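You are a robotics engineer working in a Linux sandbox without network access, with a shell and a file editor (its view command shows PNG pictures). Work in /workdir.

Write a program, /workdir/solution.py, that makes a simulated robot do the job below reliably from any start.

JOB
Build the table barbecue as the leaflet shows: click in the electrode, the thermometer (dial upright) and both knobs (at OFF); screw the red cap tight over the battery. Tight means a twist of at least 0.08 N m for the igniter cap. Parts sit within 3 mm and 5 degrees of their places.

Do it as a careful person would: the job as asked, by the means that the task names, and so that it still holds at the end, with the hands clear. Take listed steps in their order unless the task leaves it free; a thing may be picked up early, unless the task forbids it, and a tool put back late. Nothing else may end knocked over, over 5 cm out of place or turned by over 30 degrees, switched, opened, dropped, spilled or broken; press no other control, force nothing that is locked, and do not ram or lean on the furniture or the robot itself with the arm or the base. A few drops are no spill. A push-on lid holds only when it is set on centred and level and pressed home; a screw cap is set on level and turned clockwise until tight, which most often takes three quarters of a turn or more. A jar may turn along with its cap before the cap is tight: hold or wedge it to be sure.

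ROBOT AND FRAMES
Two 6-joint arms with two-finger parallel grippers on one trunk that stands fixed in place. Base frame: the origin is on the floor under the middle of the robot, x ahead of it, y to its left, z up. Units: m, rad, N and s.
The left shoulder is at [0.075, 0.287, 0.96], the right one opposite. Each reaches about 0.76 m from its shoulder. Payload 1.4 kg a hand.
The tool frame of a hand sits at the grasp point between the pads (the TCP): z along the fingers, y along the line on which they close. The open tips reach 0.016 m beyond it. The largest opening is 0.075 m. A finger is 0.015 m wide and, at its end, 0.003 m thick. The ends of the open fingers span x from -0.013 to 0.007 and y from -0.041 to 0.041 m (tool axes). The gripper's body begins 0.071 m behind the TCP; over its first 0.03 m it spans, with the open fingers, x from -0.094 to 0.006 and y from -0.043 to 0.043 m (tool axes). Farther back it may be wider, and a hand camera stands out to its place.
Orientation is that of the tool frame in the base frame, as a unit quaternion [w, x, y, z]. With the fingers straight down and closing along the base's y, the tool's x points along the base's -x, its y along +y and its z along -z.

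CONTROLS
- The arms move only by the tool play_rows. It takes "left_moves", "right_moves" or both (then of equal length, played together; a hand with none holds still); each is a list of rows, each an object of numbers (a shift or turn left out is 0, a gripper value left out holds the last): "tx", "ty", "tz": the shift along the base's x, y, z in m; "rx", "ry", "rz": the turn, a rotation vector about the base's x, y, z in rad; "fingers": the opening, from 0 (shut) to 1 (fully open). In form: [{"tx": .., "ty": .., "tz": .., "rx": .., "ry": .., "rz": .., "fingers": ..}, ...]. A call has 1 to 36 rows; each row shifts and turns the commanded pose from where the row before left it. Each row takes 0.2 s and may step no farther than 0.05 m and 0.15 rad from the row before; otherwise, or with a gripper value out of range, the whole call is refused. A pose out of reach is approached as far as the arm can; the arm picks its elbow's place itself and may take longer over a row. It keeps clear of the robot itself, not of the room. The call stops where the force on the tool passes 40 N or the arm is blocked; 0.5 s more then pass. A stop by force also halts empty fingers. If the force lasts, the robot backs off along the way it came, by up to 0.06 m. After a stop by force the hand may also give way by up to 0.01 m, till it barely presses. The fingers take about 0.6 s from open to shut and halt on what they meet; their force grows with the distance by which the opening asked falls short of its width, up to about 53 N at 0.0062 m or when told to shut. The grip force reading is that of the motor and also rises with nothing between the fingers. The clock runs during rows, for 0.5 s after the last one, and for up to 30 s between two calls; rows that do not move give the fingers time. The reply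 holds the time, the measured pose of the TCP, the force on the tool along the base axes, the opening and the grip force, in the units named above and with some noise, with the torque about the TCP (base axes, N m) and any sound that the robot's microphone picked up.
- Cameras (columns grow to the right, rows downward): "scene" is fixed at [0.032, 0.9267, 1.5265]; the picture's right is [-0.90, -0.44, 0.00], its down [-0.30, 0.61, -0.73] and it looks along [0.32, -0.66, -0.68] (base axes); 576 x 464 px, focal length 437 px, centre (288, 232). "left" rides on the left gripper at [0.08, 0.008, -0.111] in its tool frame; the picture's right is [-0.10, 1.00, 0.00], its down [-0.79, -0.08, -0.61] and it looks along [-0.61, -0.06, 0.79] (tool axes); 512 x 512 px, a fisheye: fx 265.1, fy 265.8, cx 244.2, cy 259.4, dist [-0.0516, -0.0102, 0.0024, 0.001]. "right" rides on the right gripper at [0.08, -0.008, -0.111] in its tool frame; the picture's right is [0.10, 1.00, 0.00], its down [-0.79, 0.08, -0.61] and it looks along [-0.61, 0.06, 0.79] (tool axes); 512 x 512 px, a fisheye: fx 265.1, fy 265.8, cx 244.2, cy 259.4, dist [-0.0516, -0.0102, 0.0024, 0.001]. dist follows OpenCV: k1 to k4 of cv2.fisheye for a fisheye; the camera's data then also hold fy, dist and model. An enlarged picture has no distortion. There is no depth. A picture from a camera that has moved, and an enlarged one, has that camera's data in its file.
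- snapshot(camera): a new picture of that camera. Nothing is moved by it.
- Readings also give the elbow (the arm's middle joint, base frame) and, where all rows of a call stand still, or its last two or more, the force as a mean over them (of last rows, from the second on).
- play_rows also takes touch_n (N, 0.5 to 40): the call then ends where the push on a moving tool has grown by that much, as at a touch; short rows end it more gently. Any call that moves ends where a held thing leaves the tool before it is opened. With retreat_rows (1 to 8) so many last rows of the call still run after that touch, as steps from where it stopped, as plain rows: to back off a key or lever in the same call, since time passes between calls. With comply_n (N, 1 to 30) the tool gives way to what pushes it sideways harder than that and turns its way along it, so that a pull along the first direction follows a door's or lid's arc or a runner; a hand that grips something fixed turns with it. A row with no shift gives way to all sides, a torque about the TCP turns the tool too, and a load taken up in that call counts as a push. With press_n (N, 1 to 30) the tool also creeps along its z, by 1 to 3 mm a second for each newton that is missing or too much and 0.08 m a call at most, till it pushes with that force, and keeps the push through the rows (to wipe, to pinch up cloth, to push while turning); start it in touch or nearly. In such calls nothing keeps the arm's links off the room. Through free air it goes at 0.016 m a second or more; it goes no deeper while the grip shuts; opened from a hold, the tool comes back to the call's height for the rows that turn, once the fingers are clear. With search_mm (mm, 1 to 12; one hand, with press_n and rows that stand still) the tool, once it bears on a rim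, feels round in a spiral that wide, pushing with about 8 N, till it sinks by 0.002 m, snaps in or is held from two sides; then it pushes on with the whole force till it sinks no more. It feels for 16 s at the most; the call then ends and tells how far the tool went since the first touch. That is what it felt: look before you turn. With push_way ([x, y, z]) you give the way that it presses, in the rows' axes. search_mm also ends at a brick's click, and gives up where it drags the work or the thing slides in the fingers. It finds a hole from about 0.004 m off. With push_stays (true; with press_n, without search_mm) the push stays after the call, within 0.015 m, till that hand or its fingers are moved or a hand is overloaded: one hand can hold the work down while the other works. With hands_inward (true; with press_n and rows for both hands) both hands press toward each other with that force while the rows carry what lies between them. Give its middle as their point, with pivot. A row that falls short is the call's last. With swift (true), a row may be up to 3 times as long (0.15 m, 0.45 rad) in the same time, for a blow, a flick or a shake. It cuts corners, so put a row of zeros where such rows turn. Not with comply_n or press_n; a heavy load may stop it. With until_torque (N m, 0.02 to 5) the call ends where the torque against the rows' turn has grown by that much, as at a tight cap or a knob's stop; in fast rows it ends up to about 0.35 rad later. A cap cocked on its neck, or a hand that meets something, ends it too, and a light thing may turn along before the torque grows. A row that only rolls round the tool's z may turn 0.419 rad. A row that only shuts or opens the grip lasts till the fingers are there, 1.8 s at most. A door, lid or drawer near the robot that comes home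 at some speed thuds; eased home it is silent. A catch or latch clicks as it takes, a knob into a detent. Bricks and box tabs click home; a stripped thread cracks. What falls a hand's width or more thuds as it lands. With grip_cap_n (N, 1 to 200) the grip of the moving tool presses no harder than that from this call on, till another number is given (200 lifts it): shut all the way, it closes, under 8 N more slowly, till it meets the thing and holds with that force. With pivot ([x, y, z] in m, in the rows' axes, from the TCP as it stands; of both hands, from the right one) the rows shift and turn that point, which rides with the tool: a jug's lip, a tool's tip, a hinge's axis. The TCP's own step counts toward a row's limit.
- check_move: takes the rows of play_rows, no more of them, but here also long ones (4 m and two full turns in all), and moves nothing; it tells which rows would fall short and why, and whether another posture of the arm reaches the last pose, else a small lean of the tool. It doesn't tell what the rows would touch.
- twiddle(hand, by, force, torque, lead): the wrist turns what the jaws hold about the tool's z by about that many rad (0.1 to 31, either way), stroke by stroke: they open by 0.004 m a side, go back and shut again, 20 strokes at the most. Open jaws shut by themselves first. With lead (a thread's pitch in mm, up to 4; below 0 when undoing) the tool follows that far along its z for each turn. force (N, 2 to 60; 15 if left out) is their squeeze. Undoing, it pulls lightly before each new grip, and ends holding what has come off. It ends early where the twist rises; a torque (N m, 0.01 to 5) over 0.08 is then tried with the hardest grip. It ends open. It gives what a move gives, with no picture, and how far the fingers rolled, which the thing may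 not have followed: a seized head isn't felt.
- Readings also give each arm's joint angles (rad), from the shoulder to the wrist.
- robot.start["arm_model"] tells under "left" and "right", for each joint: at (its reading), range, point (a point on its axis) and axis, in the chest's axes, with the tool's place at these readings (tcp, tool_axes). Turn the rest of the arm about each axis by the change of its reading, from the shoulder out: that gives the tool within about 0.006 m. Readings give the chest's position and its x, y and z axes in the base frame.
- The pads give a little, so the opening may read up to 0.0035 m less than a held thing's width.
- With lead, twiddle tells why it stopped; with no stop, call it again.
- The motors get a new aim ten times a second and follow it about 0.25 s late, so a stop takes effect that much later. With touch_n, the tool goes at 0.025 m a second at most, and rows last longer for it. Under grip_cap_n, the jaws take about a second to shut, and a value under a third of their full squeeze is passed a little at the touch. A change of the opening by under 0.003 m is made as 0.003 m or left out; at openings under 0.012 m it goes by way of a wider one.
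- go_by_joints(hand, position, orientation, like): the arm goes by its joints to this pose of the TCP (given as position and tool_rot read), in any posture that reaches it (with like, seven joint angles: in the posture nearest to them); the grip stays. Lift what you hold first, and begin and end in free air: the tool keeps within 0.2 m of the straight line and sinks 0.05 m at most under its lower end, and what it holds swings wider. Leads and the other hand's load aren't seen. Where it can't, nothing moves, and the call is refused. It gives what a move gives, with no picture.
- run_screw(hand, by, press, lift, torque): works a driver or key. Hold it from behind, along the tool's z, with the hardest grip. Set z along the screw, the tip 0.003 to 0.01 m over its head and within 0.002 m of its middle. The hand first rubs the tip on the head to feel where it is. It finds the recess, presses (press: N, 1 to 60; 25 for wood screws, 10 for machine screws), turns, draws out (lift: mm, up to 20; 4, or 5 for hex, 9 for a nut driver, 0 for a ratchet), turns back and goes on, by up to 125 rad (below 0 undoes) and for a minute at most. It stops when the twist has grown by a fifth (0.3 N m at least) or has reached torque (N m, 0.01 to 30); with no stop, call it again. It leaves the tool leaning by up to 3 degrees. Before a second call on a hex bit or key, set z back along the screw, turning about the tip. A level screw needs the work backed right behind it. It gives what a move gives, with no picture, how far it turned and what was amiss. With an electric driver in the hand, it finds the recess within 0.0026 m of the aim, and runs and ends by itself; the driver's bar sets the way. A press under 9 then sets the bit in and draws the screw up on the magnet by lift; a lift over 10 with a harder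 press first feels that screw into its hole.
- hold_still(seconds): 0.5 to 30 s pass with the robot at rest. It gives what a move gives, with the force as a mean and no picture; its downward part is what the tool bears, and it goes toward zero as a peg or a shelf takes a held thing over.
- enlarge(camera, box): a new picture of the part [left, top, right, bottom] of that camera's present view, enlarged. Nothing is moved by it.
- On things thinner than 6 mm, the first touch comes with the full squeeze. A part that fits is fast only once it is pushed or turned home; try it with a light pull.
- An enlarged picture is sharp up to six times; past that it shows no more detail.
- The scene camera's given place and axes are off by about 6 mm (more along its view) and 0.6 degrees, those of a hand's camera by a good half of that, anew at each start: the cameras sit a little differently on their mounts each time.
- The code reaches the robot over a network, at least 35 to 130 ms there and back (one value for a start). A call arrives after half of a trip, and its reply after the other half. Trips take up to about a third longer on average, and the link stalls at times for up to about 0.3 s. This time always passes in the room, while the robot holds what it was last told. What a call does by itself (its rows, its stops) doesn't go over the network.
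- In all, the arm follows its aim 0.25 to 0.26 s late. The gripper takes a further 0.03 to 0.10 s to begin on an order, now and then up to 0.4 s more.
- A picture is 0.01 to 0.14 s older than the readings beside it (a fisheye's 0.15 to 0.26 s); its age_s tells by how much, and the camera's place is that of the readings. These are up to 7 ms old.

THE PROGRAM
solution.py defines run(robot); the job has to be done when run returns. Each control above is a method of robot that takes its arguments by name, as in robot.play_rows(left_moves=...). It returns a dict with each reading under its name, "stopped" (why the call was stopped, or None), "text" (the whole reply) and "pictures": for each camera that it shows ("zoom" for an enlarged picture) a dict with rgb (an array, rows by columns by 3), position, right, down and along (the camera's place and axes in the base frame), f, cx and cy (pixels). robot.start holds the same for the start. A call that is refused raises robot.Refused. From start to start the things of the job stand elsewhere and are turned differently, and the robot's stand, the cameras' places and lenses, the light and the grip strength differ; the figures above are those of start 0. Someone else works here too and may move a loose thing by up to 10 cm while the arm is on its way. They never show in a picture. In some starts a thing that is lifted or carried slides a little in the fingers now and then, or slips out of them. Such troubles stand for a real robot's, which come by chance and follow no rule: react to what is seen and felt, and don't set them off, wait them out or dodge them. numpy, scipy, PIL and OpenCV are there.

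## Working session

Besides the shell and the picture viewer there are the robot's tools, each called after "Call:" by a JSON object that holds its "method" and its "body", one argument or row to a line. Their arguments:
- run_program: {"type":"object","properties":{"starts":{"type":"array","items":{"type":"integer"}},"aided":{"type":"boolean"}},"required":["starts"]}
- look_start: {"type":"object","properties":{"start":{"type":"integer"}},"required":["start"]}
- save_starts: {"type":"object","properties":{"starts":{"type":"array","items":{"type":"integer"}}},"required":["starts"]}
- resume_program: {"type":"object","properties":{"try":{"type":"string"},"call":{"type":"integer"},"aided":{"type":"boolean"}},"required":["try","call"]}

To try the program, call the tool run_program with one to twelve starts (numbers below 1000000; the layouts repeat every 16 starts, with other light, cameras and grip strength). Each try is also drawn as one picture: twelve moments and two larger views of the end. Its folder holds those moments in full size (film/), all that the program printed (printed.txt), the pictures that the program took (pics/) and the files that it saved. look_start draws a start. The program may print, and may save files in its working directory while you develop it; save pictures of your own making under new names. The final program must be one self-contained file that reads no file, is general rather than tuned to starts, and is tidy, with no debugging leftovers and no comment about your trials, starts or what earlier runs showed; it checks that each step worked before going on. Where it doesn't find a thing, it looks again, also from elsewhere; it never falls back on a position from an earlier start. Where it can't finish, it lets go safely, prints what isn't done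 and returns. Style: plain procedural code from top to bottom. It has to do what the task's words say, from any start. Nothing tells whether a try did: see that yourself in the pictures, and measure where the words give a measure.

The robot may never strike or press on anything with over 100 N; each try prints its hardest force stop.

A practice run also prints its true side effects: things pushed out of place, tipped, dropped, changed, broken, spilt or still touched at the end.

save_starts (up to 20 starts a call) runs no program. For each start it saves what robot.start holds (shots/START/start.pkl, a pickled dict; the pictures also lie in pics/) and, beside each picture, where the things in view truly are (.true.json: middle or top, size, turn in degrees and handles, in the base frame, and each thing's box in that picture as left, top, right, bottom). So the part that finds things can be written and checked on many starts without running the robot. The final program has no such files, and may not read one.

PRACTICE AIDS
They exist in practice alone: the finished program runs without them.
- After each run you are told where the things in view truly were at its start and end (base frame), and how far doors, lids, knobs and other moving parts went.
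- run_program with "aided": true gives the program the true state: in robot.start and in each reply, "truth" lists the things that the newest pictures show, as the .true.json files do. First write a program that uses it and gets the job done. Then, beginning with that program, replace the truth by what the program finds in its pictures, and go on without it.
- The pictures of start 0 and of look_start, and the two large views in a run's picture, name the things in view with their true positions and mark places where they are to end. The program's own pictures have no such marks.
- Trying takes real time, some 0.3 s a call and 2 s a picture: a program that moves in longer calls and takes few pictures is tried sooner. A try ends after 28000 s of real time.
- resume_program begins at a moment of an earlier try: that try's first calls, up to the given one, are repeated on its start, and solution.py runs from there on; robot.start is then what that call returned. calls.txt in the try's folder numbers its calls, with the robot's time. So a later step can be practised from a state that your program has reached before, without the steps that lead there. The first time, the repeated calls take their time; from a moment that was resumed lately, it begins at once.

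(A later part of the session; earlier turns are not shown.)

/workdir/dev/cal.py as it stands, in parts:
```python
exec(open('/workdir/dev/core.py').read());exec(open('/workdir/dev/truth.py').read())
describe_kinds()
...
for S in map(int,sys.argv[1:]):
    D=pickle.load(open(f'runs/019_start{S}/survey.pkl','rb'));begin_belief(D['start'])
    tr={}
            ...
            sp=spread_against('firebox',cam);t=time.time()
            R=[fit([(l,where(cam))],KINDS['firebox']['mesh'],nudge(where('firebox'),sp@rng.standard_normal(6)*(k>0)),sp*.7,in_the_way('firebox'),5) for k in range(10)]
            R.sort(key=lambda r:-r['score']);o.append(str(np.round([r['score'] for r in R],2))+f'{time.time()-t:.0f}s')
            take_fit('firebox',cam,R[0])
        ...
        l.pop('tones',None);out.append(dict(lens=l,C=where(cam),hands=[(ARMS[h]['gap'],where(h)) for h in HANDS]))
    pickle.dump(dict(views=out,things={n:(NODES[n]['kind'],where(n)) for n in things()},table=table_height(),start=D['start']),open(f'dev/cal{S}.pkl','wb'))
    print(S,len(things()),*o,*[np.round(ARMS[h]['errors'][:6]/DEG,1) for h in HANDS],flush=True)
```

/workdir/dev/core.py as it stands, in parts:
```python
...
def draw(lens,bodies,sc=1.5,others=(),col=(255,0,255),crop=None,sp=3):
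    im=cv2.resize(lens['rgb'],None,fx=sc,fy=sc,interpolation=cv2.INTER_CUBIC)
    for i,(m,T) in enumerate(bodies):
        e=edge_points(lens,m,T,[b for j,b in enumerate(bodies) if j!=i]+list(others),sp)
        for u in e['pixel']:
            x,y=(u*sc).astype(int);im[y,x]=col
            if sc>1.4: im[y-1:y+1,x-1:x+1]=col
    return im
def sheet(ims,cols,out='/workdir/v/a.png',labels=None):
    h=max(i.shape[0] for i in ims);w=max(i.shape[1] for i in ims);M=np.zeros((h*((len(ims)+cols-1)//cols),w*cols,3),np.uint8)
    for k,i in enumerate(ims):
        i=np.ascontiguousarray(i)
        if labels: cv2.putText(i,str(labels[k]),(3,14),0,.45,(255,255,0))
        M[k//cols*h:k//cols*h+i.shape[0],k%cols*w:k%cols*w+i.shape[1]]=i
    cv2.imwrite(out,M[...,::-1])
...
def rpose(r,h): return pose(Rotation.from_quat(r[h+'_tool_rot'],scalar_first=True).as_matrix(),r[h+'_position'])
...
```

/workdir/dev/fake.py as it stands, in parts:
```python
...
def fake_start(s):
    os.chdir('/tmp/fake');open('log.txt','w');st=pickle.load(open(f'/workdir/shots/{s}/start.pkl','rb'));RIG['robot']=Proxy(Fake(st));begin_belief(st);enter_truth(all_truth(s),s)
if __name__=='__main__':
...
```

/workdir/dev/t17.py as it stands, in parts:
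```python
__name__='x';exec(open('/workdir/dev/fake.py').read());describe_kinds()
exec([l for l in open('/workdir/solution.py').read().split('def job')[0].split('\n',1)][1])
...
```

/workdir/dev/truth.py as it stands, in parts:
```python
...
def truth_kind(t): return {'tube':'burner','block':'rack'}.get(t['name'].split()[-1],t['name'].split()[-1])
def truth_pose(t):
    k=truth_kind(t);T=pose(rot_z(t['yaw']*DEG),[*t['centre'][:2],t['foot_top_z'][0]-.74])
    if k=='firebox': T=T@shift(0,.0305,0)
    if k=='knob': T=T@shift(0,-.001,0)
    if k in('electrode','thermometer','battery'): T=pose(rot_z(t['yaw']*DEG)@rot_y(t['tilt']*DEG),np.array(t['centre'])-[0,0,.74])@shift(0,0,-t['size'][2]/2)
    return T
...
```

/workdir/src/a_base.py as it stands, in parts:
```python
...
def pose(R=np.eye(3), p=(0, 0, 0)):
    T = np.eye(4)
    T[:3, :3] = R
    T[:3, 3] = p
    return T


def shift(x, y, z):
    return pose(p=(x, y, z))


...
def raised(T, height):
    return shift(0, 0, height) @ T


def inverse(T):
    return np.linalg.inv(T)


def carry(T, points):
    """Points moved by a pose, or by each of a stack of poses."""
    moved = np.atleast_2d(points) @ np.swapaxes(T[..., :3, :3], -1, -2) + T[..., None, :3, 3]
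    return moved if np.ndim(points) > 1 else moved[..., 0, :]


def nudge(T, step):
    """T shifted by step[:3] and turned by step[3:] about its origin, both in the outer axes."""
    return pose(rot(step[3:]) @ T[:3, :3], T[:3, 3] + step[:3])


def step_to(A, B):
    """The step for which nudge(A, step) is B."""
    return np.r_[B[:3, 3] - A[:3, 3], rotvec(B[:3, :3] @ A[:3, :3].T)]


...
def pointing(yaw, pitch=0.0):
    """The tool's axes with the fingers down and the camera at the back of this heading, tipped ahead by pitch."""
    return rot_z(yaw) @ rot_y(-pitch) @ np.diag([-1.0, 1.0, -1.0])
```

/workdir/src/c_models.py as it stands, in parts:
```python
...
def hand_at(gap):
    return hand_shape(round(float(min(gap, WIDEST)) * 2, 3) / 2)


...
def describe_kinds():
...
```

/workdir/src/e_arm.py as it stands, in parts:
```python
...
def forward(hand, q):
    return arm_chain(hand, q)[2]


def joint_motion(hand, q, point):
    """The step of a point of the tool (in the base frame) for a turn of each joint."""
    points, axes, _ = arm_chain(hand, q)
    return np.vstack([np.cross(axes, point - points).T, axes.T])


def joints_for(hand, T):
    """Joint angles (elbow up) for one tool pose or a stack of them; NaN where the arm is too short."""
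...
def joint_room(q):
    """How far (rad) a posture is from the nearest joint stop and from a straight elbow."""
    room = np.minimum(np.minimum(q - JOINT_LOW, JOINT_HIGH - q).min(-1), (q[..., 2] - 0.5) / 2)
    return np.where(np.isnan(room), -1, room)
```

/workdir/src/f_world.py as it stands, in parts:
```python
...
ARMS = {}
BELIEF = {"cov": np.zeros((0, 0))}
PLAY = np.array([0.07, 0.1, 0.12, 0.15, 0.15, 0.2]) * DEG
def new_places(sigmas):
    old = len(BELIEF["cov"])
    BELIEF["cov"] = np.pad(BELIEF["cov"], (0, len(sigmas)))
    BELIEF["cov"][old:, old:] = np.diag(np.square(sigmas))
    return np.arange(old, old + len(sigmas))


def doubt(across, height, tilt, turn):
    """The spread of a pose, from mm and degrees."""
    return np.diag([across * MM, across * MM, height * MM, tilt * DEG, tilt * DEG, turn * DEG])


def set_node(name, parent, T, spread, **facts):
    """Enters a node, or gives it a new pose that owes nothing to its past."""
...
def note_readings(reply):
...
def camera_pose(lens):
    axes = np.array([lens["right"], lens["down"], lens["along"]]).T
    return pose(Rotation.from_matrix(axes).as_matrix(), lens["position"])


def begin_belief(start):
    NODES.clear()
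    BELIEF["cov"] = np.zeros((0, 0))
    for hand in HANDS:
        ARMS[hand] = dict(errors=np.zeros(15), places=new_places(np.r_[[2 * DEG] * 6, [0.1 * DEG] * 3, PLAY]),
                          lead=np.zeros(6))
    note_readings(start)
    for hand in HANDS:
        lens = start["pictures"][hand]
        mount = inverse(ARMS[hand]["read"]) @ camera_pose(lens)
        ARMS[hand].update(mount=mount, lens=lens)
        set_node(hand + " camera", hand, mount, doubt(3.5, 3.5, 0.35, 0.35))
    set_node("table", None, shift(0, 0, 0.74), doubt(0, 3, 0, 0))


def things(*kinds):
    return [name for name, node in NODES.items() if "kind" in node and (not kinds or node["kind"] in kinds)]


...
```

View /workdir/v/a.png

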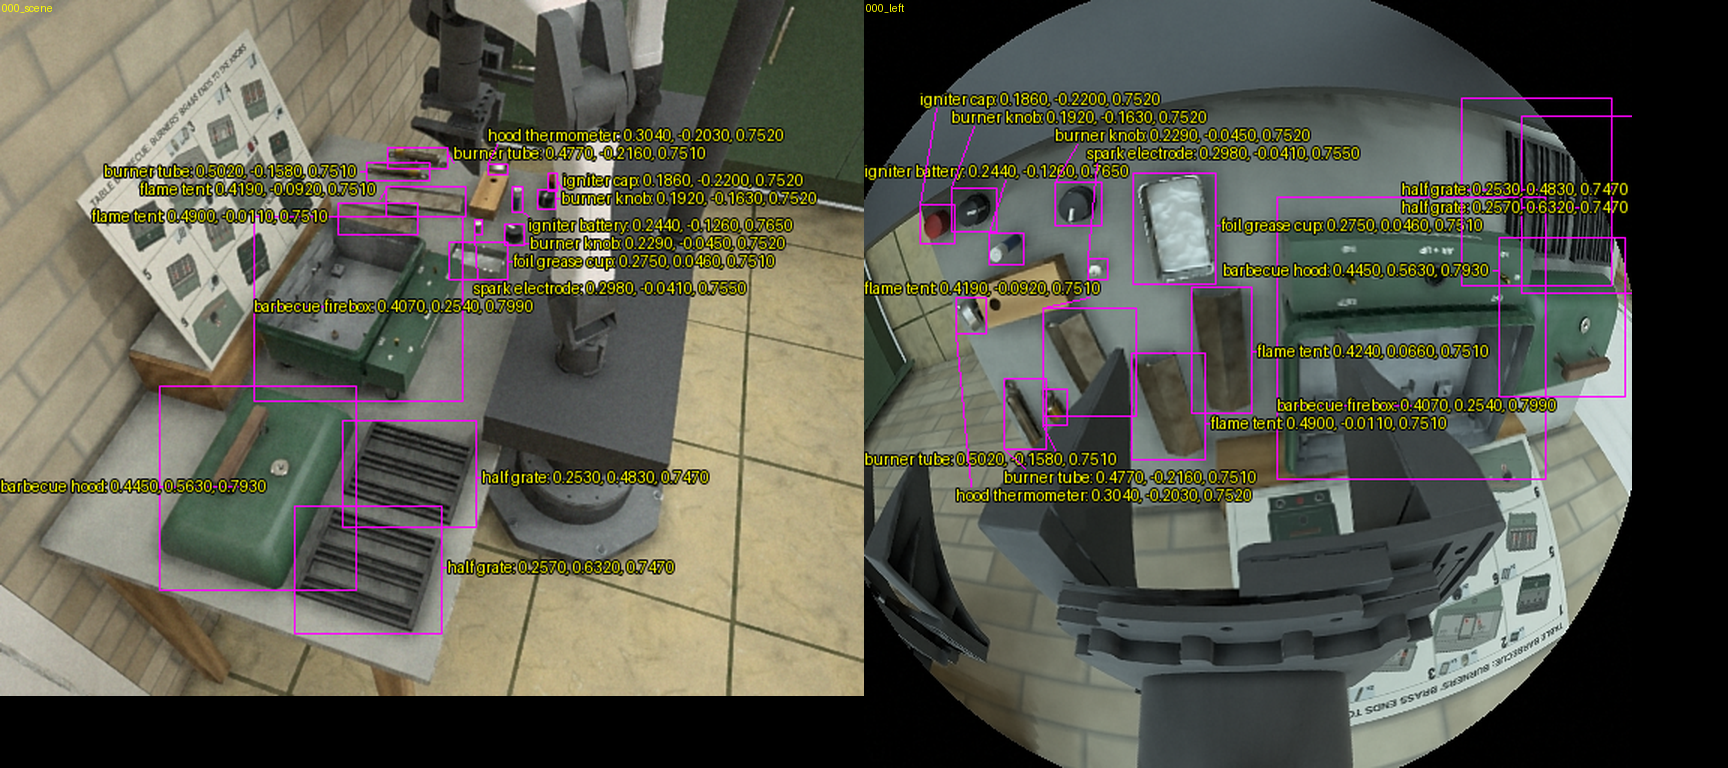

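```bash
cd /workdir; cat > dev/t18.py <<'E'
exec(open('/workdir/dev/core.py').read())
for S in (16,17,18,19,20,21,22,24,25,28,29,30):
    D=pickle.load(open(f'dev/cal{S}.pkl','rb'))
    for i in (0,3,5,8):
        v=D['views'][i];l=v['lens'];h=l['hand'];T=v['hands'][HANDS.index(h)][1];R=forward(h,l['q'])
        s=step_to(R,T);dq=joints_for(h,T)-l['q']
        print(S,h[0],i,'pos',np.round(s[:3]/MM,0),'rot',np.round(s[3:]/DEG,1),'dq',np.round(dq/DEG,1))
E
python dev/t18.py
```

```text
16 l 0 pos [1. 1. 0.] rot [ 1.5 -0.3 -1.6] dq [ 0.4  0.4 -0.7  0.3  1.4 -1.4]
16 l 3 pos [-1.  0. -2.] rot [ 1.4  1.4 -1.7] dq [ 0.5  0.5 -0.5  0.7  1.3 -1.8]
16 r 5 pos [-8. 14. 11.] rot [ 5.5 -0.3 -2.5] dq [ 1.  -3.9  6.4 -7.6 -0.8  5. ]
16 r 8 pos [-2. 13. -2.] rot [ 3.6 -5.3 -4.8] dq [ 1.1 -5.4  7.1 -8.  -0.7  6. ]
17 l 0 pos [-3.  2. -9.] rot [0.6 2.5 2.2] dq [-0.1  1.9 -1.3  2.   0.9  1.9]
17 l 3 pos [ -5.  -2. -12.] rot [-1.4  2.3  1.9] dq [ 0.   1.7 -1.2  2.2  0.6  1.8]
17 r 5 pos [  2.  -3. -12.] rot [-0.5 -0.5  2.9] dq [-0.6  0.4  1.7 -1.2 -1.5 -3.3]
17 r 8 pos [ 2. -1. -9.] rot [1.2 0.7 2.8] dq [-0.5  0.4  1.5 -1.7 -1.4 -3.2]
18 l 0 pos [0. 3. 3.] rot [-2.   0.1  0.4] dq [-1.2  0.  -0.7  0.6 -2.1 -0.1]
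18 l 3 pos [-2.  2.  1.] rot [-2.  -0.8 -0.5] dq [-1.1 -0.  -0.3  0.5 -2.7 -0.1]
18 r 5 pos [-7. -0.  8.] rot [ 4.1  3.9 -3.4] dq [-0.7 -3.   4.6 -3.  -2.7  5.9]
18 r 8 pos [-3.  5.  3.] rot [ 3.9 -0.8 -6.5] dq [-0.9 -3.1  4.1 -3.4 -2.4  6. ]
19 l 0 pos [ 1. -2.  8.] rot [ 1.2 -3.2 -1.1] dq [ 1.  -2.8  3.1 -3.1  1.9 -0.8]
19 l 3 pos [ 2. -2.  7.] rot [ 2.8 -1.9 -1. ] dq [ 0.9 -2.6  3.3 -3.4  1.8 -1.1]
19 r 5 pos [-5. 14. 15.] rot [ 2.4 -6.4  1.1] dq [  2.2  -6.1   9.8 -10.    2.6  -0.5]
19 r 8 pos [0. 9. 8.] rot [ 0.5 -8.2  2. ] dq [ 2.  -7.4  8.8 -9.5  1.5 -0.3]
20 l 0 pos [-0.  2. -8.] rot [1.8 0.8 2. ] dq [0.3 1.  0.1 0.  2.2 1.8]
20 l 3 pos [ -2.  -0. -11.] rot [0.3 1.4 2.1] dq [ 0.4  1.   0.5 -0.2  1.8  1.9]
20 r 5 pos [ 3.  8. -6.] rot [-0.9 -5.1  5.4] dq [ 1.1 -1.   4.1 -5.2  0.9 -6. ]
20 r 8 pos [ 2.  1. -8.] rot [-0.5 -2.7  6.6] dq [ 0.9 -1.7  4.3 -5.1  0.4 -5.8]
21 l 0 pos [-0.  1. -1.] rot [ 0.5 -0.2  3.8] dq [-0.  -0.2  0.5 -0.2  1.3  3.6]
21 l 3 pos [-0. -1. -1.] rot [-0.2 -0.1  3.6] dq [ 0.1 -0.1  0.4 -0.3  0.9  3.6]
21 r 5 pos [ 4. -3. -4.] rot [-1.4 -0.7  3.6] dq [-0.2  0.9 -0.7  0.7  0.1 -4.2]
21 r 8 pos [ 1. -2. -1.] rot [-0.1  0.6  4.5] dq [ 0.1  0.8 -0.8  0.6 -0.4 -4.4]
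22 l 0 pos [1. 1. 8.] rot [ 1.7  1.1 -2.4] dq [ 0.7  1.6 -3.9  3.7  1.6 -1.7]
22 l 3 pos [-2. -4.  7.] rot [ 0.5  1.8 -2. ] dq [ 0.9  1.3 -3.8  3.7  1.1 -1.4]
22 r 5 pos [-10.  14.  14.] rot [ 3.5 -0.3 -1.7] dq [ 1.4 -2.1  1.7 -3.3  0.1  3.6]
22 r 8 pos [-4. 12.  8.] rot [ 3.3 -2.9 -2.5] dq [ 1.5 -3.   1.1 -2.4 -0.4  4. ]
24 l 0 pos [-0.  2. -1.] rot [-0.1  0.1  1.7] dq [-0.3 -0.1  0.5 -0.3  0.3  1.4]
24 l 3 pos [-1. -0. -2.] rot [-0.7 -0.1  1.1] dq [-0.1 -0.2  0.7 -0.4 -0.1  1.2]
24 r 5 pos [ -2.  -9. -16.] rot [-1.6  4.7 -3.8] dq [-0.8  2.4 -2.2  3.6  0.4  3.6]
24 r 8 pos [-0. -5. -6.] rot [-1.5  2.6 -4.3] dq [-0.7  2.7 -2.4  2.6  0.9  3.5]
25 l 0 pos [-2.  1.  2.] rot [-0.2  0.9  3.5] dq [-0.6  0.3 -0.9  1.4 -0.4  2.9]
25 l 3 pos [-2. -2.  2.] rot [-1.6  0.1  2.2] dq [-0.4  0.1 -0.7  1.4 -0.8  2.1]
25 r 5 pos [-0.  6.  1.] rot [ 0.4 -2.5  3. ] dq [ 0.8 -0.5  1.  -1.9  0.6 -2.8]
25 r 8 pos [2. 4. 2.] rot [ 0.8 -1.7  3.7] dq [ 1.  -1.   0.6 -1.4  0.2 -2.7]
28 l 0 pos [2. 0. 8.] rot [ 1.8 -1.3 -0.5] dq [ 0.7 -0.8 -0.8  0.5  1.9  0.2]
28 l 3 pos [-1. -1. 10.] rot [2.  0.5 0. ] dq [ 0.7 -0.6 -1.2  1.3  2.1  0.1]
28 r 5 pos [-4. 15. 19.] rot [ 1.9 -4.3  1.5] dq [ 2.1 -1.6 -0.2 -2.2  2.2 -0.8]
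28 r 8 pos [ 3. 11. 11.] rot [ 1.  -4.3  3.1] dq [ 2.2 -2.1 -0.3 -1.8  1.6 -1. ]
29 l 0 pos [0. 1. 0.] rot [-1.7 -0.3  5.5] dq [-0.8 -1.4  2.4 -1.8 -0.5  4.9]
29 l 3 pos [-0. -1.  2.] rot [-2.2 -1.7  4.9] dq [-0.6 -1.5  2.4 -2.  -0.7  4.9]
29 r 5 pos [2. 3. 1.] rot [-0.1 -1.9  0.6] dq [ 0.5 -0.7  1.3 -1.9  1.1 -0.8]
29 r 8 pos [ 2. -0.  0.] rot [-0.9 -1.6  0.6] dq [ 0.5 -1.   1.2 -1.6  1.1 -0.3]
30 l 0 pos [-1.  2.  1.] rot [-1.3  0.1  2. ] dq [-0.8 -0.2  0.2  0.1 -1.2  1.3]
30 l 3 pos [-2. -0.  0.] rot [-1.7 -0.5  1.1] dq [-0.7 -0.3  0.4  0.2 -1.5  1. ]
30 r 5 pos [-4.  3. -1.] rot [ 0.6 -0.1 -3.1] dq [ 0.9 -1.3  2.9 -2.9  2.3  3.4]
30 r 8 pos [-0.  4. -2.] rot [-0.4 -2.9 -2.8] dq [ 1.  -1.8  2.8 -3.2  2.   3.8]
```

```bash
cd /workdir; cat > dev/t18.py <<'E'
exec(open('/workdir/dev/core.py').read())
E={h:[] for h in HANDS};St={h:[] for h in HANDS}
for S in (17,18,19,20,21,22,24,25,28,29,30):
    D=pickle.load(open(f'dev/cal{S}.pkl','rb'))
    for h,idx in (('left',range(5)),('right',range(5,10))):
        E[h].append(np.mean([joints_for(h,D['views'][i]['hands'][HANDS.index(h)][1])-D['views'][i]['lens']['q'] for i in idx],0))
        St[h].append(rpose(D['start'],h))
for h in HANDS:
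    e=np.array(E[h]);print(h,'rms',np.sqrt((e**2).mean(0))/DEG)
    w,v=np.linalg.eigh(e.T@e/len(e));print(np.sqrt(w)/DEG);print(v.T)
    R=[]
    for x in np.arange(.2,.56,.05):
      for y in np.arange(-.4,.55,.05):
        for z in (.76,.82,.9,1.0):
          for yaw in (0,):
            T=pose(pointing(yaw),(x,y,z));q=joints_for(h,T)
            if joint_room(q)<0: continue
            d=np.array([step_to(T,forward(h,q+k))[:3] for k in e]);R.append((np.sqrt((d**2).sum(1).mean()),x,y,z,np.sqrt((d**2).mean(0))/MM))
    R.sort(key=lambda r:r[0])
    for r in R[:5]: print(np.round(r[:4],4),r[4])
    d=np.array([step_to(T,forward(h,joints_for(h,T)+k)) for k,T in zip(e,St[h])]);print('start',np.sqrt((d**2).mean(0))/np.repeat([MM,DEG],3))
E
python dev/t18.py
```

```text
left rms [0.6792 1.2105 1.7905 1.8253 1.4389 2.2464]
[0.0797 0.1206 0.5668 1.5645 2.1243 2.8773]
[[ 0.9052  0.1046 -0.0283 -0.0528 -0.3913  0.1135]
 [-0.0838  0.0641 -0.7015 -0.7019 -0.0131  0.0625]
 [-0.0688  0.9013  0.3285 -0.2477  0.0628 -0.0987]
 [ 0.3898 -0.03   -0.0228 -0.0383  0.9175  0.0583]
 [ 0.1229 -0.2416  0.1912 -0.3071 -0.0115 -0.8919]
 [-0.0418 -0.3367  0.6018 -0.5893 -0.0295  0.4178]]
[0.0046 0.35   0.15   1.    ] [0.9902 1.0466 4.3194]
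[0.0046 0.4    0.25   1.    ] [1.2586 0.9596 4.3043]
[0.0046 0.3    0.1    0.9   ] [1.3395 1.1922 4.2213]
[0.0046 0.35   0.15   0.9   ] [1.3898 1.0902 4.236 ]
[0.0046 0.35   0.2    1.    ] [0.9591 1.1047 4.3548]
start [1.2757 1.1822 4.3748 1.3106 1.4707 2.5757]
right rms [1.1452 2.6721 3.7006 4.0087 1.4764 3.6569]
[0.0931 0.4072 0.7885 1.5857 3.6988 6.0644]
[[ 0.7648  0.126   0.4186  0.4305 -0.1965  0.0087]
 [ 0.3037  0.6329 -0.243  -0.6068 -0.2532  0.126 ]
 [-0.3239  0.6165  0.5366  0.0843  0.4652  0.0605]
 [-0.4425  0.0875  0.3423  0.0561 -0.8178 -0.0858]
 [ 0.0586  0.1296 -0.0487 -0.0466  0.0619 -0.9856]
 [-0.1366  0.4233 -0.5986  0.6589 -0.0903  0.0403]]
[ 0.008  0.2   -0.     1.   ] [2.8206 4.3768 6.1115]
[ 0.0081  0.25   -0.05    1.    ] [2.3516 4.5353 6.2402]
[ 0.0081  0.3    -0.1     1.    ] [2.2191 4.7597 6.2017]
[ 0.0082  0.3    -0.05    1.    ] [1.9056 5.2933 5.942 ]
[ 0.0082  0.35   -0.15    1.    ] [2.3838 5.0903 5.9873]
start [2.6579 4.0729 6.4266 1.5568 3.1545 4.0349]
```

```bash
cd /workdir; python - <<'E'
import re
p='src/f_world.py';s=open(p).read()
old=s[s.index('def begin_belief'):s.index('def things')]
new='''def begin_belief(start):
    """At the start the tools stand within some millimetres of their readings, but are turned by some degrees."""
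    for hand in HANDS:
        ARMS[hand] = dict(errors=np.zeros(15), places=new_places(np.r_[[0.3 * DEG] * 6, [0.1 * DEG] * 3, PLAY]),
                          lead=np.zeros(6))
    note_readings(start)
    for hand, arm in ARMS.items():
        zeros = np.linalg.solve(joint_motion(hand, arm["q"], arm["read"][:3, 3]), doubt(3, 6, 2.7, 3.7))
        BELIEF["cov"][np.ix_(arm["places"][:6], arm["places"][:6])] += zeros @ zeros.T
        lens = start["pictures"][hand]
        arm.update(mount=inverse(arm["read"]) @ camera_pose(lens), lens=lens)
        set_node(hand + " camera", hand, arm["mount"], doubt(3.5, 3.5, 0.35, 0.35))
    set_node("table", None, shift(0, 0, 0.74), doubt(0, 3, 0, 0))


'''
s=s.replace(old,new);open(p,'w').write(s)
p='dev/cal.py';s=open(p).read()
s=s.replace("begin_belief(D['start'])","NODES.clear();BELIEF['cov']=np.zeros((0,0));begin_belief(D['start'])")
s=s.replace("for k in range(10)]","for k in range(16)]").replace("np.round([r['score'] for r in R],2)","np.round([r['score']*100 for r in R]).astype(int)")
open(p,'w').write(s)
p='dev/fake.py';s=open(p).read()
s=s.replace("begin_belief(st)","NODES.clear();BELIEF['cov']=np.zeros((0,0));begin_belief(st)")
open(p,'w').write(s)
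E
(python dev/cal.py 16 17 18 19 20 21 > /tmp/c1 &  python dev/cal.py 22 24 25 28 29 30 > /tmp/c2; wait); cat /tmp/c1 /tmp/c2; python dev/t18.py
```

```text
16 17 [63 63 62 62 62 62 62 61 61 61 60 60 60 60 56 56]2s [62 61 61 61 51 35 30 30 29 28 27 27 26 26 24 23]2s [ 0.6  1.1  0.2 -0.6  1.3 -1.5] [  2.  -10.6  14.3 -14.2   0.5   6.3]
17 17 [64 64 64 64 64 64 64 64 64 64 64 64 44 43 43 27]2s [57 57 57 57 57 57 57 57 57 57 57 57 56 56 51 37]2s [ 0.   2.8 -2.6  3.3  1.   2.2] [-0.5  0.  -0.3  0.2 -1.5 -3.4]
18 18 [67 67 67 67 67 66 66 66 66 66 66 66 66 66 66 65]2s [61 61 61 60 60 60 59 41 33 32 31 29 28 27 25 23]2s [-1.2  0.4 -0.6  0.4 -2.4 -0.3] [-0.9 -3.3  4.5 -3.6 -2.6  5.8]
19 17 [69 69 69 69 69 69 69 69 69 69 69 69 69 69 69 68]2s [64 64 64 64 64 63 63 63 63 63 52 51 48 40 25 22]2s [ 1.  -3.2  3.2 -3.5  1.7 -0.9] [  2.1  -9.2   9.8 -10.3   2.2  -0.7]
20 17 [64 63 63 63 63 63 63 63 63 63 62 62 62 62 62 30]2s [70 70 70 70 69 61 59 42 40 39 35 35 35 34 34 33]2s [ 0.4  0.6  0.5 -0.6  2.1  1.8] [ 0.9 -2.6  4.4 -5.3  0.5 -6.1]
21 17 [61 61 61 61 61 61 61 61 61 61 61 60 60 46 27 22]2s [66 66 66 65 65 65 65 65 65 65 65 65 50 34 32 29]2s [ 0.1 -0.4  0.5 -0.3  1.1  3.6] [ 0.   0.7 -0.8  0.7 -0.3 -4.4]
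22 17 [59 59 59 59 59 59 59 59 59 59 58 57 57 57 57 38]2s [60 60 59 59 59 59 50 39 35 34 34 33 29 27 25 24]2s [ 0.7  1.8 -1.4  1.3  1.5 -1.8] [ 1.2 -3.6  4.3 -5.7 -0.2  3.3]
24 17 [66 66 66 66 66 66 66 66 66 66 66 66 66 66 66 47]2s [67 66 66 66 66 66 66 66 65 43 30 30 29 28 27 27]2s [-0.2 -0.2  0.5 -0.5  0.   1.4] [-0.7  3.2 -3.   3.4  0.7  3.6]
25 17 [57 57 57 57 57 57 57 57 57 57 57 57 56 43 33 32]2s [61 61 61 61 61 61 61 60 60 60 60 51 51 49 48 48]2s [-0.6  0.7 -1.1  1.4 -0.5  2.4] [ 0.8 -1.4  0.9 -1.7  0.3 -2.9]
28 17 [61 61 61 61 61 60 60 60 59 59 59 59 59 59 36 35]2s [63 62 53 53 53 52 52 51 47 43 42 39 37 25 25 22]2s [ 0.8 -0.2 -1.3  0.9  2.   0.1] [ 2.  -2.4  0.1 -2.6  1.9 -1. ]
29 17 [65 65 65 65 65 65 65 64 64 64 41 34 29 27 27 21]2s [62 62 62 62 62 62 62 62 61 61 61 61 61 53 52 36]2s [-0.7 -2.1  2.9 -2.5 -0.6  4.9] [ 0.5 -1.4  1.3 -1.9  1.1 -0.7]
30 17 [62 62 62 62 62 62 62 62 62 62 62 62 61 61 61 47]2s [69 68 68 68 68 68 68 68 68 68 68 68 68 68 55 33]2s [-0.8  0.   0.2  0.2 -1.4  1. ] [ 1.  -2.3  2.7 -2.9  2.   3.5]
left rms [0.6799 1.2311 1.7797 1.8879 1.4542 2.2815]
[0.0648 0.1526 0.4978 1.577  2.2872 2.8348]
[[ 0.9037  0.103  -0.0568 -0.073  -0.3884  0.1154]
 [ 0.0994  0.0072  0.7256  0.6781 -0.0178 -0.0587]
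 [-0.1     0.9079  0.2801 -0.2947  0.0209 -0.0047]
 [ 0.3819  0.0345 -0.0333  0.0091  0.9205  0.0664]
 [ 0.131  -0.057   0.0496 -0.1557  0.0215 -0.9759]
 [-0.0215  0.4009 -0.6231  0.6509 -0.0234 -0.1623]]
[0.0038 0.4    0.2    0.9   ] [1.2188 0.9534 3.4769]
[0.0038 0.35   0.1    0.9   ] [1.0381 1.0497 3.5095]
[0.0038 0.35   0.15   0.9   ] [1.2096 1.0457 3.4621]
[0.0038 0.35   0.15   0.82  ] [1.8399 1.2359 3.1134]
[0.0038 0.4    0.25   0.9   ] [1.3929 0.9324 3.4422]
start [1.3962 1.2177 3.6728 1.3341 1.4842 2.6049]
right rms [1.1522 2.8239 4.1958 4.5089 1.4938 3.6746]
[0.0871 0.4833 0.656  1.5479 3.7073 6.7941]
[[-0.7775 -0.1153 -0.3994 -0.4231  0.2087 -0.0097]
 [-0.2311 -0.7049  0.1759  0.5839  0.2661 -0.084 ]
 [ 0.3901 -0.565  -0.6011 -0.1774 -0.3684  0.0089]
 [-0.4085 -0.0384  0.2706  0.0849 -0.8588 -0.1172]
 [ 0.0816  0.0525 -0.0366 -0.0699  0.0754 -0.9893]
 [-0.1278  0.4079 -0.6113  0.6607 -0.0821 -0.0192]]
[ 0.0076  0.25   -0.      1.    ] [2.3998 5.2981 4.9426]
[ 0.0077  0.3    -0.05    1.    ] [1.9696 5.4479 5.0373]
[ 0.0077  0.2    -0.      1.    ] [2.8968 4.4927 5.545 ]
[ 0.0078  0.35   -0.1     1.    ] [1.9664 5.776  4.8435]
[ 0.0078  0.25   -0.      0.9   ] [3.5881 5.0133 4.7771]
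start [2.7375 4.2611 6.7131 1.617  3.2179 4.0451]
```

```bash
cd /workdir; cat > dev/t19.py <<'E'
exec(open('/workdir/dev/core.py').read());describe_kinds()
S=int(sys.argv[1]);D=pickle.load(open(f'dev/cal{S}.pkl','rb'));ims=[]
for i in map(int,sys.argv[2:]):
    v=D['views'][i];B=inverse(v['C'])
    ims.append(draw(v['lens'],[(KINDS[k]['mesh'],B@T) for k,T in D['things'].values()],1.4,[(hand_at(g)['mesh'],B@T) for g,T in v['hands']])[40:520,30:690])
sheet(ims,2)
E
python dev/t19.py 16 5 7 8 9
```

```text
(no output)
```

View /workdir/v/a.png

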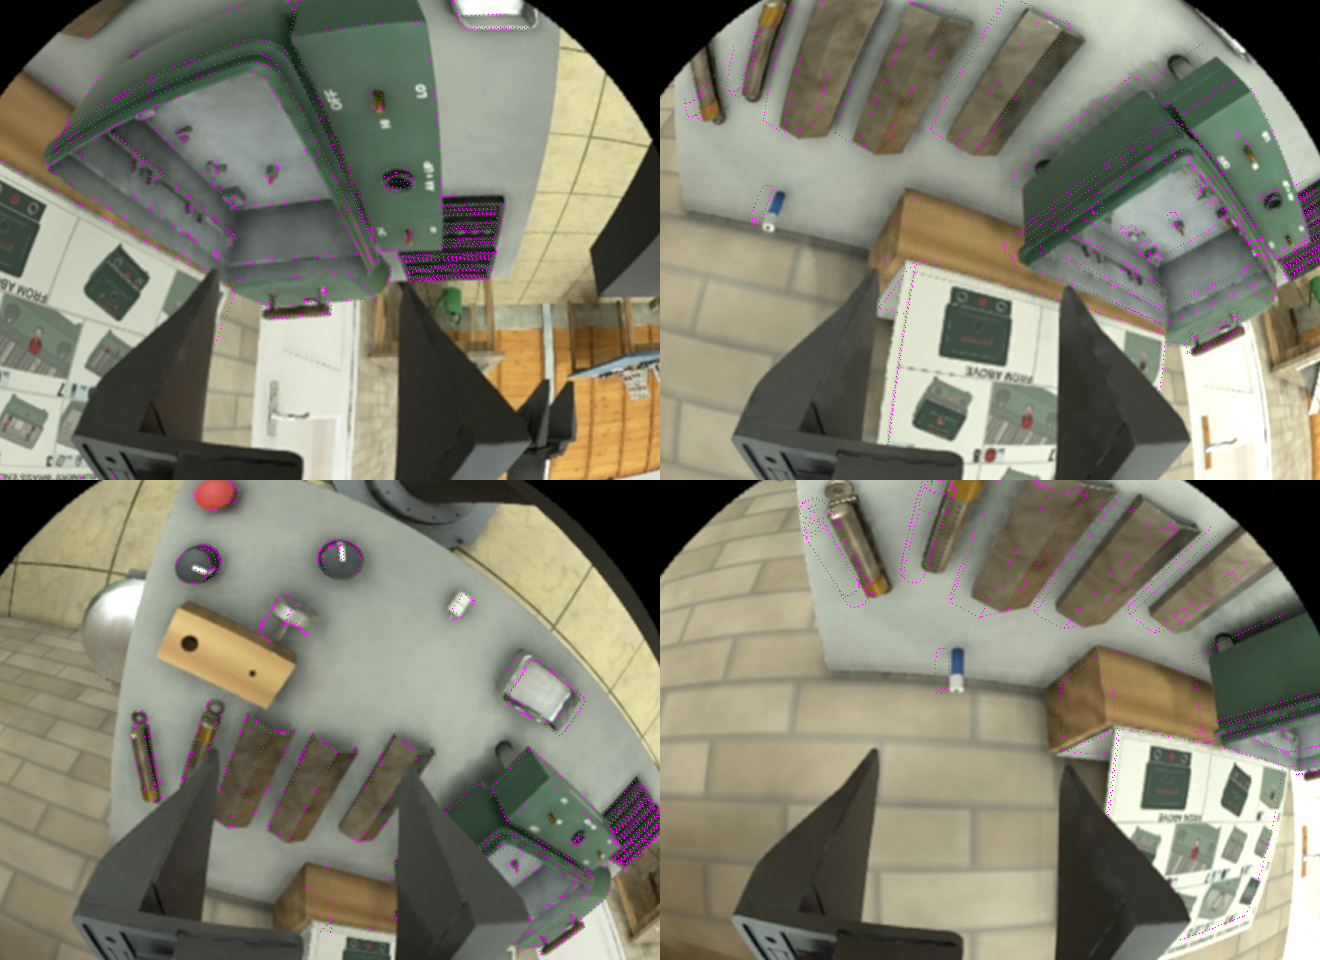

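```bash
cd /workdir; cat > dev/t20.py <<'E'
exec(open('/workdir/dev/core.py').read());exec(open('/workdir/dev/truth.py').read());describe_kinds()
def merged(bodies):
    n=np.cumsum([0]+[len(m['points']) for m,T in bodies]);f=np.cumsum([0]+[len(m['faces']) for m,T in bodies])
    return dict(points=np.vstack([carry(T,m['points']) for m,T in bodies]),faces=np.vstack([m['faces']+k for (m,T),k in zip(bodies,n)]),
      paint=np.concatenate([m['paint'] for m,T in bodies]),normals=np.vstack([m['normals']@T[:3,:3].T for m,T in bodies]),
      edges=np.vstack([m['edges']+[k,k,j,j] for (m,T),k,j in zip(bodies,n,f)]),marked=np.concatenate([m['marked'] for m,T in bodies]))
for S in map(int,sys.argv[1:]):
    D=pickle.load(open(f'runs/019_start{S}/survey.pkl','rb'));cal=pickle.load(open(f'dev/cal{S}.pkl','rb'));tr={}
    for t in D['truth']:
        if t['name'].split()[-1] in 'firebox cup tube tent battery hood electrode knob cap block'.split(): tr[t['name'],tuple(np.round(t['centre'],2))]=t
    bodies=[(KINDS[truth_kind(t)]['mesh'],raised(truth_pose(t),.74)) for t in tr.values()];out=[]
    for i,v in enumerate(cal['views']):
        l=v['lens'];h=l['hand'];C=v['C'];H=v['hands'][HANDS.index(h)][1];mount=inverse(H)@C
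        M=merged([(m,inverse(C)@T) for m,T in bodies]);rng=np.random.default_rng(0);sp=doubt(8,8,1.5,1.5)
        R=[fit([(l,np.eye(4))],M,nudge(np.eye(4),sp@rng.standard_normal(6)*(k>0)),sp,[(hand_at(l['gap'])['mesh'],inverse(mount))],5) for k in range(6)]
        r=max(R,key=lambda r:r['score']);r=fit([(l,np.eye(4))],M,r['T'],sp,[(hand_at(l['gap'])['mesh'],inverse(mount))],3,False)
        C2=C@inverse(r['T']);H2=C2@inverse(mount);s=step_to(forward(h,l['q']),H2);out.append((h,l['q'],C2,r['score'],r['info'],mount))
        print(S,i,h[0],f"{r['score']:.2f}",'q',np.round(l['q'],2),'dq',np.round((joints_for(h,H2)-l['q'])/DEG,1),'pos',np.round(s[:3]/MM),'rot',np.round(s[3:]/DEG,1),flush=True)
    pickle.dump(out,open(f'dev/free{S}.pkl','wb'))
E
(python dev/t20.py 16 19 > /tmp/c1 &  python dev/t20.py 22 20 > /tmp/c2; wait); cat /tmp/c1 /tmp/c2
```

```text
16 0 l 0.60 q [0.18 0.73 0.9  1.4  1.57 0.03] dq [ 0.5 -0.1  0.2 -0.3  1.4 -1.4] pos [ 1.  1. -1.] rot [ 1.5 -0.4 -1.8]
16 1 l 0.62 q [ 0.69  0.54  1.24  1.37  1.57 -0.32] dq [ 0.7  1.1 -1.4  0.3  1.2 -1.4] pos [ 4. -3. -1.] rot [ 1.  -0.7 -2.1]
16 2 l 0.58 q [-0.6   0.69  1.16  1.29  1.58  0.02] dq [ 0.4  0.1  0.5 -0.2  0.9 -2.1] pos [-2.  1. -2.] rot [ 0.5  0.8 -2.5]
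16 3 l 0.48 q [-0.43  0.69  1.03  1.04  1.58  0.02] dq [ 0.4 -5.   9.3 -5.8  1.1 -1.2] pos [-10.  -4.  -3.] rot [ 2.  -0.8 -1. ]
16 4 l 0.60 q [ 0.28  0.77  0.99  1.31  1.49 -0.81] dq [ 0.7  0.8 -1.2  0.5  1.2 -1.6] pos [ 3. -2. -0.] rot [ 1.3 -0.4 -2.2]
16 5 r 0.59 q [ 0.82  0.78  0.96  0.83  1.38 -0.31] dq [  2.   -6.8  12.2 -12.3   1.3   6.2] pos [-14.  14.  10.] rot [ 6.  -2.  -3.7]
16 6 r 0.58 q [0.87 0.65 1.02 1.26 1.57 0.01] dq [  2.5  -5.8  10.1 -11.4   0.6   7.1] pos [-11.  23.  -1.] rot [ 6.4 -3.5 -4.6]
16 7 r 0.58 q [0.53 0.79 0.84 1.11 1.58 0.03] dq [  0.9  -9.2  15.5 -13.    0.1   5.3] pos [-7. 10.  8.] rot [ 5.4 -4.6 -3.9]
16 8 r 0.57 q [0.43 0.43 1.41 1.3  1.58 0.02] dq [  1.5  -7.4   9.9 -10.2  -0.2   6.5] pos [-6. 13. -3.] rot [ 3.9 -6.7 -4.9]
16 9 r 0.63 q [0.23 0.35 1.82 0.27 1.57 0.  ] dq [ 0.2 -6.9  9.  -9.9 -0.1  4.5] pos [-7.  4. 19.] rot [ 4.9 -6.9 -3. ]
19 0 l 0.67 q [0.25 0.63 1.08 1.13 1.57 0.02] dq [ 1.1 -3.1  4.7 -4.4  1.9 -0.3] pos [-0. -3.  3.] rot [ 1.1 -3.1 -0.8]
19 1 l 0.69 q [ 0.67  0.72  0.93  1.39  1.54 -0.35] dq [ 2.  -1.5  2.3 -3.8  2.2  0.4] pos [  1. -12.   1.] rot [-0.2 -3.6 -1.4]
19 2 l 0.58 q [-0.42  0.85  0.87  1.43  1.57  0.02] dq [ 0.1 -5.5  9.2 -7.   1.5 -1.8] pos [-5.  4. -0.] rot [ 2.8 -2.4 -1.9]
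19 3 l 0.55 q [-0.31  0.66  1.13  0.86  1.58  0.01] dq [ 0.3 -4.7  7.5 -5.9  1.5 -1.4] pos [-6.  1.  4.] rot [ 2.8 -2.2 -0.8]
19 4 l 0.65 q [ 0.15  0.73  0.93  1.25  1.23 -0.97] dq [ 1.3 -3.4  5.4 -5.3  1.8 -0.2] pos [ 2. -6.  2.] rot [ 1.2 -3.5 -1. ]
19 5 r 0.62 q [ 0.7   0.83  0.88  0.87  1.38 -0.31] dq [  2.3  -6.8  11.7 -11.2   2.4  -0.8] pos [-8. 13. 11.] rot [ 2.4 -6.4  1.5]
19 6 r 0.62 q [0.7  0.71 0.94 1.28 1.57 0.01] dq [  2.9  -5.6   9.1 -10.3   2.1   0.1] pos [-3. 19.  3.] rot [ 3.  -6.5  2.2]
19 7 r 0.62 q [0.41 0.73 0.99 0.94 1.58 0.03] dq [  2.2  -7.9  12.9 -12.    2.7  -0.8] pos [-4. 11. 11.] rot [ 0.5 -7.5  1.5]
19 8 r 0.57 q [ 0.23  0.47  1.46  1.1   1.57 -0.  ] dq [ 1.8 -6.6  8.7 -9.7  1.2 -0.7] pos [1. 8. 3.] rot [ 0.6 -7.7  2.2]
19 9 r 0.60 q [0.13 0.55 1.53 0.37 1.58 0.02] dq [ 1.3 -6.1  8.9 -9.8  1.7 -1.8] pos [-4.  5. 18.] rot [-1.5 -7.2  1.4]
22 0 l 0.60 q [0.14 0.47 1.34 1.33 1.58 0.02] dq [ 0.7  1.9 -2.3  1.9  1.5 -1.8] pos [ 2.  1. -1.] rot [ 1.6  1.3 -2.5]
22 1 l 0.68 q [ 0.84  0.19  1.72  1.23  1.56 -0.3 ] dq [-0.2  1.4 -1.   1.3  1.9 -2.5] pos [ 6.  6. -1.] rot [ 2.4 -0.3 -2.3]
22 2 l 0.62 q [-0.87  0.44  1.4   1.3   1.58  0.02] dq [ 1.3  0.9 -0.7  1.5  1.  -1.1] pos [ 1. -5. -1.] rot [-0.7  1.8 -2.4]
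22 3 l 0.60 q [-0.58  0.78  0.81  1.35  1.57  0.02] dq [ 1.2  1.6 -2.3  2.3  1.4 -1.2] pos [ 0. -5. -2.] rot [ 0.5  2.3 -2. ]
22 4 l 0.64 q [ 0.33  0.48  1.34  1.33  1.57 -0.74] dq [ 0.3  1.7 -1.9  1.8  1.2 -2.1] pos [ 3.  2. -1.] rot [ 1.6  1.1 -2.4]
22 5 r 0.60 q [ 0.98  0.78  0.92  0.96  1.4  -0.3 ] dq [ 1.7 -2.9  5.3 -6.4  0.5  3.6] pos [-11.  14.   4.] rot [ 3.6 -0.8 -1.7]
22 6 r 0.65 q [1.09 0.73 0.93 1.39 1.57 0.01] dq [ 1.9 -2.   4.3 -6.3  0.1  4.4] pos [-11.  18.  -5.] rot [ 3.8 -1.3 -2.4]
22 7 r 0.63 q [0.68 0.68 1.   1.17 1.58 0.03] dq [ 1.4 -4.1  6.9 -6.9  0.5  3.8] pos [-5. 12.  1.] rot [ 3.1 -2.7 -2.3]
22 8 r 0.62 q [0.71 0.15 1.76 1.23 1.58 0.01] dq [ 1.7 -2.7  2.7 -4.2 -0.4  4.3] pos [-4. 13. -1.] rot [ 3.3 -2.8 -2.6]
22 9 r 0.63 q [0.35 0.05 2.2  0.2  1.58 0.03] dq [ 1.2 -4.3  4.2 -4.1  0.7  2.9] pos [-6.  6. 11.] rot [ 2.9 -3.6 -1.5]
20 0 l 0.62 q [0.24 0.63 1.08 1.13 1.58 0.02] dq [ 0.5  1.1 -1.5  1.5  2.2  2. ] pos [-1.  1. -2.] rot [1.8 0.6 2.1]
20 1 l 0.56 q [ 0.66  0.7   0.95  1.39  1.53 -0.35] dq [ 0.3  2.  -3.4  2.6  2.1  1.8] pos [2. 2. 1.] rot [ 2.3 -0.3  1.7]
20 2 l 0.60 q [-0.44  0.85  0.87  1.42  1.57  0.01] dq [ 0.8  1.8 -3.2  2.4  2.   1.9] pos [ 1. -2.  1.] rot [1.4 1.7 1.1]
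20 3 l 0.56 q [-0.32  0.67  1.11  0.87  1.58  0.02] dq [ 1.   1.2 -1.5  1.7  2.5  2.2] pos [-0. -4. -4.] rot [0.7 1.6 2.1]
20 4 l 0.62 q [ 0.23  0.89  0.77  1.3   1.32 -0.89] dq [ 0.7  1.8 -2.9  2.1  2.   2.1] pos [-1. -0. -2.] rot [1.9 1.1 1.7]
20 5 r 0.69 q [ 0.7   0.81  0.9   0.85  1.37 -0.3 ] dq [ 1.1 -1.2  2.2 -3.2  0.8 -6.1] pos [2. 7. 3.] rot [-0.9 -5.1  5.6]
20 6 r 0.61 q [0.71 0.73 0.91 1.3  1.57 0.01] dq [ 1.1 -0.9  1.8 -3.5  0.4 -6. ] pos [ 5.  8. -1.] rot [ 0.4 -3.1  6.9]
20 7 r 0.66 q [0.42 0.73 1.   0.92 1.58 0.02] dq [ 0.7 -1.9  3.4 -3.5  0.4 -6.3] pos [2. 1. 2.] rot [-2.3 -3.2  6. ]
20 8 r 0.59 q [0.25 0.48 1.45 1.1  1.57 0.02] dq [ 1.  -1.9  2.5 -3.1  0.3 -5.9] pos [2. 2. 1.] rot [-0.4 -2.7  6.8]
20 9 r 0.62 q [0.14 0.54 1.54 0.37 1.58 0.03] dq [ 0.7 -2.   3.2 -3.7  0.  -6.5] pos [-0.  1.  5.] rot [-3.9 -3.   5.6]/workdir/src/d_fit.py:167: RuntimeWarning: divide by zero encountered in scalar divide
  size = norm(np.ptp(mesh["points"], axis=0)) / norm((back @ T)[:3, 3]) * lens["f"]
/workdir/src/d_fit.py:167: RuntimeWarning: divide by zero encountered in scalar divide
  size = norm(np.ptp(mesh["points"], axis=0)) / norm((back @ T)[:3, 3]) * lens["f"]
```

```bash
cd /workdir; (python dev/t20.py 17 18 21 24 > /tmp/c1 2>&1 &  python dev/t20.py 25 28 29 30 > /tmp/c2 2>&1; wait); cat > dev/t21.py <<'E'
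exec(open('/workdir/dev/core.py').read())
from scipy.optimize import least_squares
def model(h,q,x,mount):
    return pose(rot(x[15:18]))@forward(h,q+x[:6])@pose(rot(x[9:12]),x[6:9])@mount+np.pad(x[12:15,None],((0,1),(3,0)))
big=1e3
PR={'joints':np.r_[[8*DEG]*6,[1.5*MM]*3,[.3*DEG]*3,[1*MM]*3,[.03*DEG]*3],
    'j+tool':np.r_[[8*DEG]*6,[1.5*MM]*3,[6*DEG]*3,[1*MM]*3,[.03*DEG]*3],
    'smallj+tool':np.r_[[.7*DEG]*6,[1.5*MM]*3,[6*DEG]*3,[1*MM]*3,[.03*DEG]*3],
    'j+tool6':np.r_[[8*DEG]*6,[15*MM]*3,[6*DEG]*3,[1*MM]*3,[.03*DEG]*3],
    'j+base':np.r_[[8*DEG]*6,[1.5*MM]*3,[.3*DEG]*3,[10*MM]*3,[2*DEG]*3]}
for S in (16,17,18,19,20,21,22,24,25,28,29,30):
    F=pickle.load(open(f'dev/free{S}.pkl','rb'))
    for h in HANDS:
        V=[f for f in F if f[0]==h and f[3]>.52];o=[]
        for name,sd in PR.items():
            def res(z): return np.r_[np.concatenate([step_to(model(h,q,z*sd,m),C)/np.repeat([1.5*MM,.3*DEG],3) for _,q,C,s,i,m in V]),z]
            r=least_squares(res,np.zeros(18));o.append(f'{name} {2*r.cost:.0f}');x=r.x*sd
            if name=='j+tool': keep=x
        print(S,h[0],len(V),' '.join(o),np.round(keep[:6]/DEG,1),np.round(keep[9:12]/DEG,1))
E
python dev/t21.py
```

```text
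16 l 4 joints 11 j+tool 10 smallj+tool 15 j+tool6 9 j+base 5 [ 0.7  0.3 -0.2 -0.1  1.2 -3.8] [ 0.1  0.1 -2.3]
16 r 5 joints 194 j+tool 185 smallj+tool 271 j+tool6 182 j+base 20 [ 0.6 -3.9  6.  -7.7 -0.1  9.1] [-0.  -1.5 -4. ]
17 l 4 joints 48 j+tool 44 smallj+tool 65 j+tool6 39 j+base 7 [ 0.6  3.  -4.6  4.6  0.7 -2.6] [-0.5 -0.2 -5.3]
17 r 5 joints 24 j+tool 20 smallj+tool 21 j+tool6 18 j+base 17 [-0.3  0.   0.9 -0.7  0.2 -1. ] [-1.7  0.2 -2.3]
18 l 5 joints 7 j+tool 6 smallj+tool 18 j+tool6 6 j+base 6 [-0.9 -0.1  0.7 -0.5 -2.5 -1.7] [-0.2  0.1 -1.6]
18 r 5 joints 31 j+tool 28 smallj+tool 45 j+tool6 24 j+base 9 [-0.8 -1.7  2.8 -2.3 -1.5  9.2] [-1.2 -0.7 -3.3]
19 l 5 joints 78 j+tool 74 smallj+tool 117 j+tool6 68 j+base 10 [ 1.  -3.3  5.7 -5.4  1.6 -5.9] [-0.2  0.1 -5.2]
19 r 5 joints 102 j+tool 92 smallj+tool 167 j+tool6 85 j+base 23 [ 1.4 -4.1  6.3 -7.8  2.7  6.7] [-1.  -1.3 -8.1]
20 l 5 joints 13 j+tool 12 smallj+tool 22 j+tool6 10 j+base 8 [ 0.8  1.3 -1.8  1.8  2.  -0.1] [-0.3 -0.2 -2.3]
20 r 5 joints 22 j+tool 21 smallj+tool 38 j+tool6 20 j+base 11 [ 0.8 -1.4  2.7 -3.8  0.8 -4.3] [-0.5  0.1 -2. ]
21 l 5 joints 20 j+tool 19 smallj+tool 24 j+tool6 15 j+base 12 [ 0.3  0.9 -1.6  1.   1.2  1.1] [ 0.1 -0.2 -2.6]
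21 r 5 joints 20 j+tool 19 smallj+tool 20 j+tool6 16 j+base 11 [-0.2  0.6 -0.   0.2  0.4 -0.5] [-0.9 -0.2 -4. ]
22 l 5 joints 24 j+tool 24 smallj+tool 31 j+tool6 22 j+base 4 [ 0.9  0.8 -0.7  1.3  1.3 -3.1] [-0.   0.1 -1.6]
22 r 5 joints 80 j+tool 78 smallj+tool 110 j+tool6 68 j+base 11 [ 0.9 -1.1  2.6 -4.8 -0.4  4.8] [ 0.4 -0.7 -1.6]
24 l 5 joints 20 j+tool 18 smallj+tool 21 j+tool6 18 j+base 15 [ 0.1  1.  -1.9  1.7 -0.  -0.7] [-0.4 -0.4 -2.3]
24 r 5 joints 42 j+tool 35 smallj+tool 55 j+tool6 31 j+base 13 [-0.1  2.1 -2.   3.1  3.4  7.2] [-2.4  0.1 -3.1]
25 l 5 joints 40 j+tool 35 smallj+tool 41 j+tool6 33 j+base 18 [-0.3  1.2 -1.6  2.1 -0.2  1.7] [ 0.1 -1.1 -0.9]
25 r 5 joints 29 j+tool 29 smallj+tool 36 j+tool6 27 j+base 11 [ 0.5 -0.4  1.2 -2.3  0.7 -0.6] [-0.4 -0.1 -2.3]
28 l 4 joints 15 j+tool 14 smallj+tool 21 j+tool6 12 j+base 4 [ 0.9 -0.6  0.9 -1.2  1.8 -1.8] [-0.3 -0.1 -1.7]
28 r 5 joints 63 j+tool 62 smallj+tool 107 j+tool6 55 j+base 21 [ 1.9 -2.3  3.7 -5.6  1.7 -1.4] [0.6 0.  0.3]
29 l 4 joints 12 j+tool 11 smallj+tool 17 j+tool6 11 j+base 5 [-0.6 -0.7  1.3 -1.4 -0.6  4.1] [-0.1 -0.2 -0.9]
29 r 5 joints 16 j+tool 15 smallj+tool 18 j+tool6 13 j+base 9 [ 0.5 -0.2  0.5 -1.2  1.3  0.2] [-0.2 -0.4 -0.9]
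30 l 5 joints 17 j+tool 17 smallj+tool 20 j+tool6 16 j+base 16 [-0.5 -0.3  0.6 -0.1 -1.3 -0.5] [ 0.  -0.  -1.6]
30 r 5 joints 26 j+tool 25 smallj+tool 44 j+tool6 22 j+base 12 [ 1.  -1.3  2.5 -3.   2.9  5.4] [-0.8  0.2 -1.8]
```

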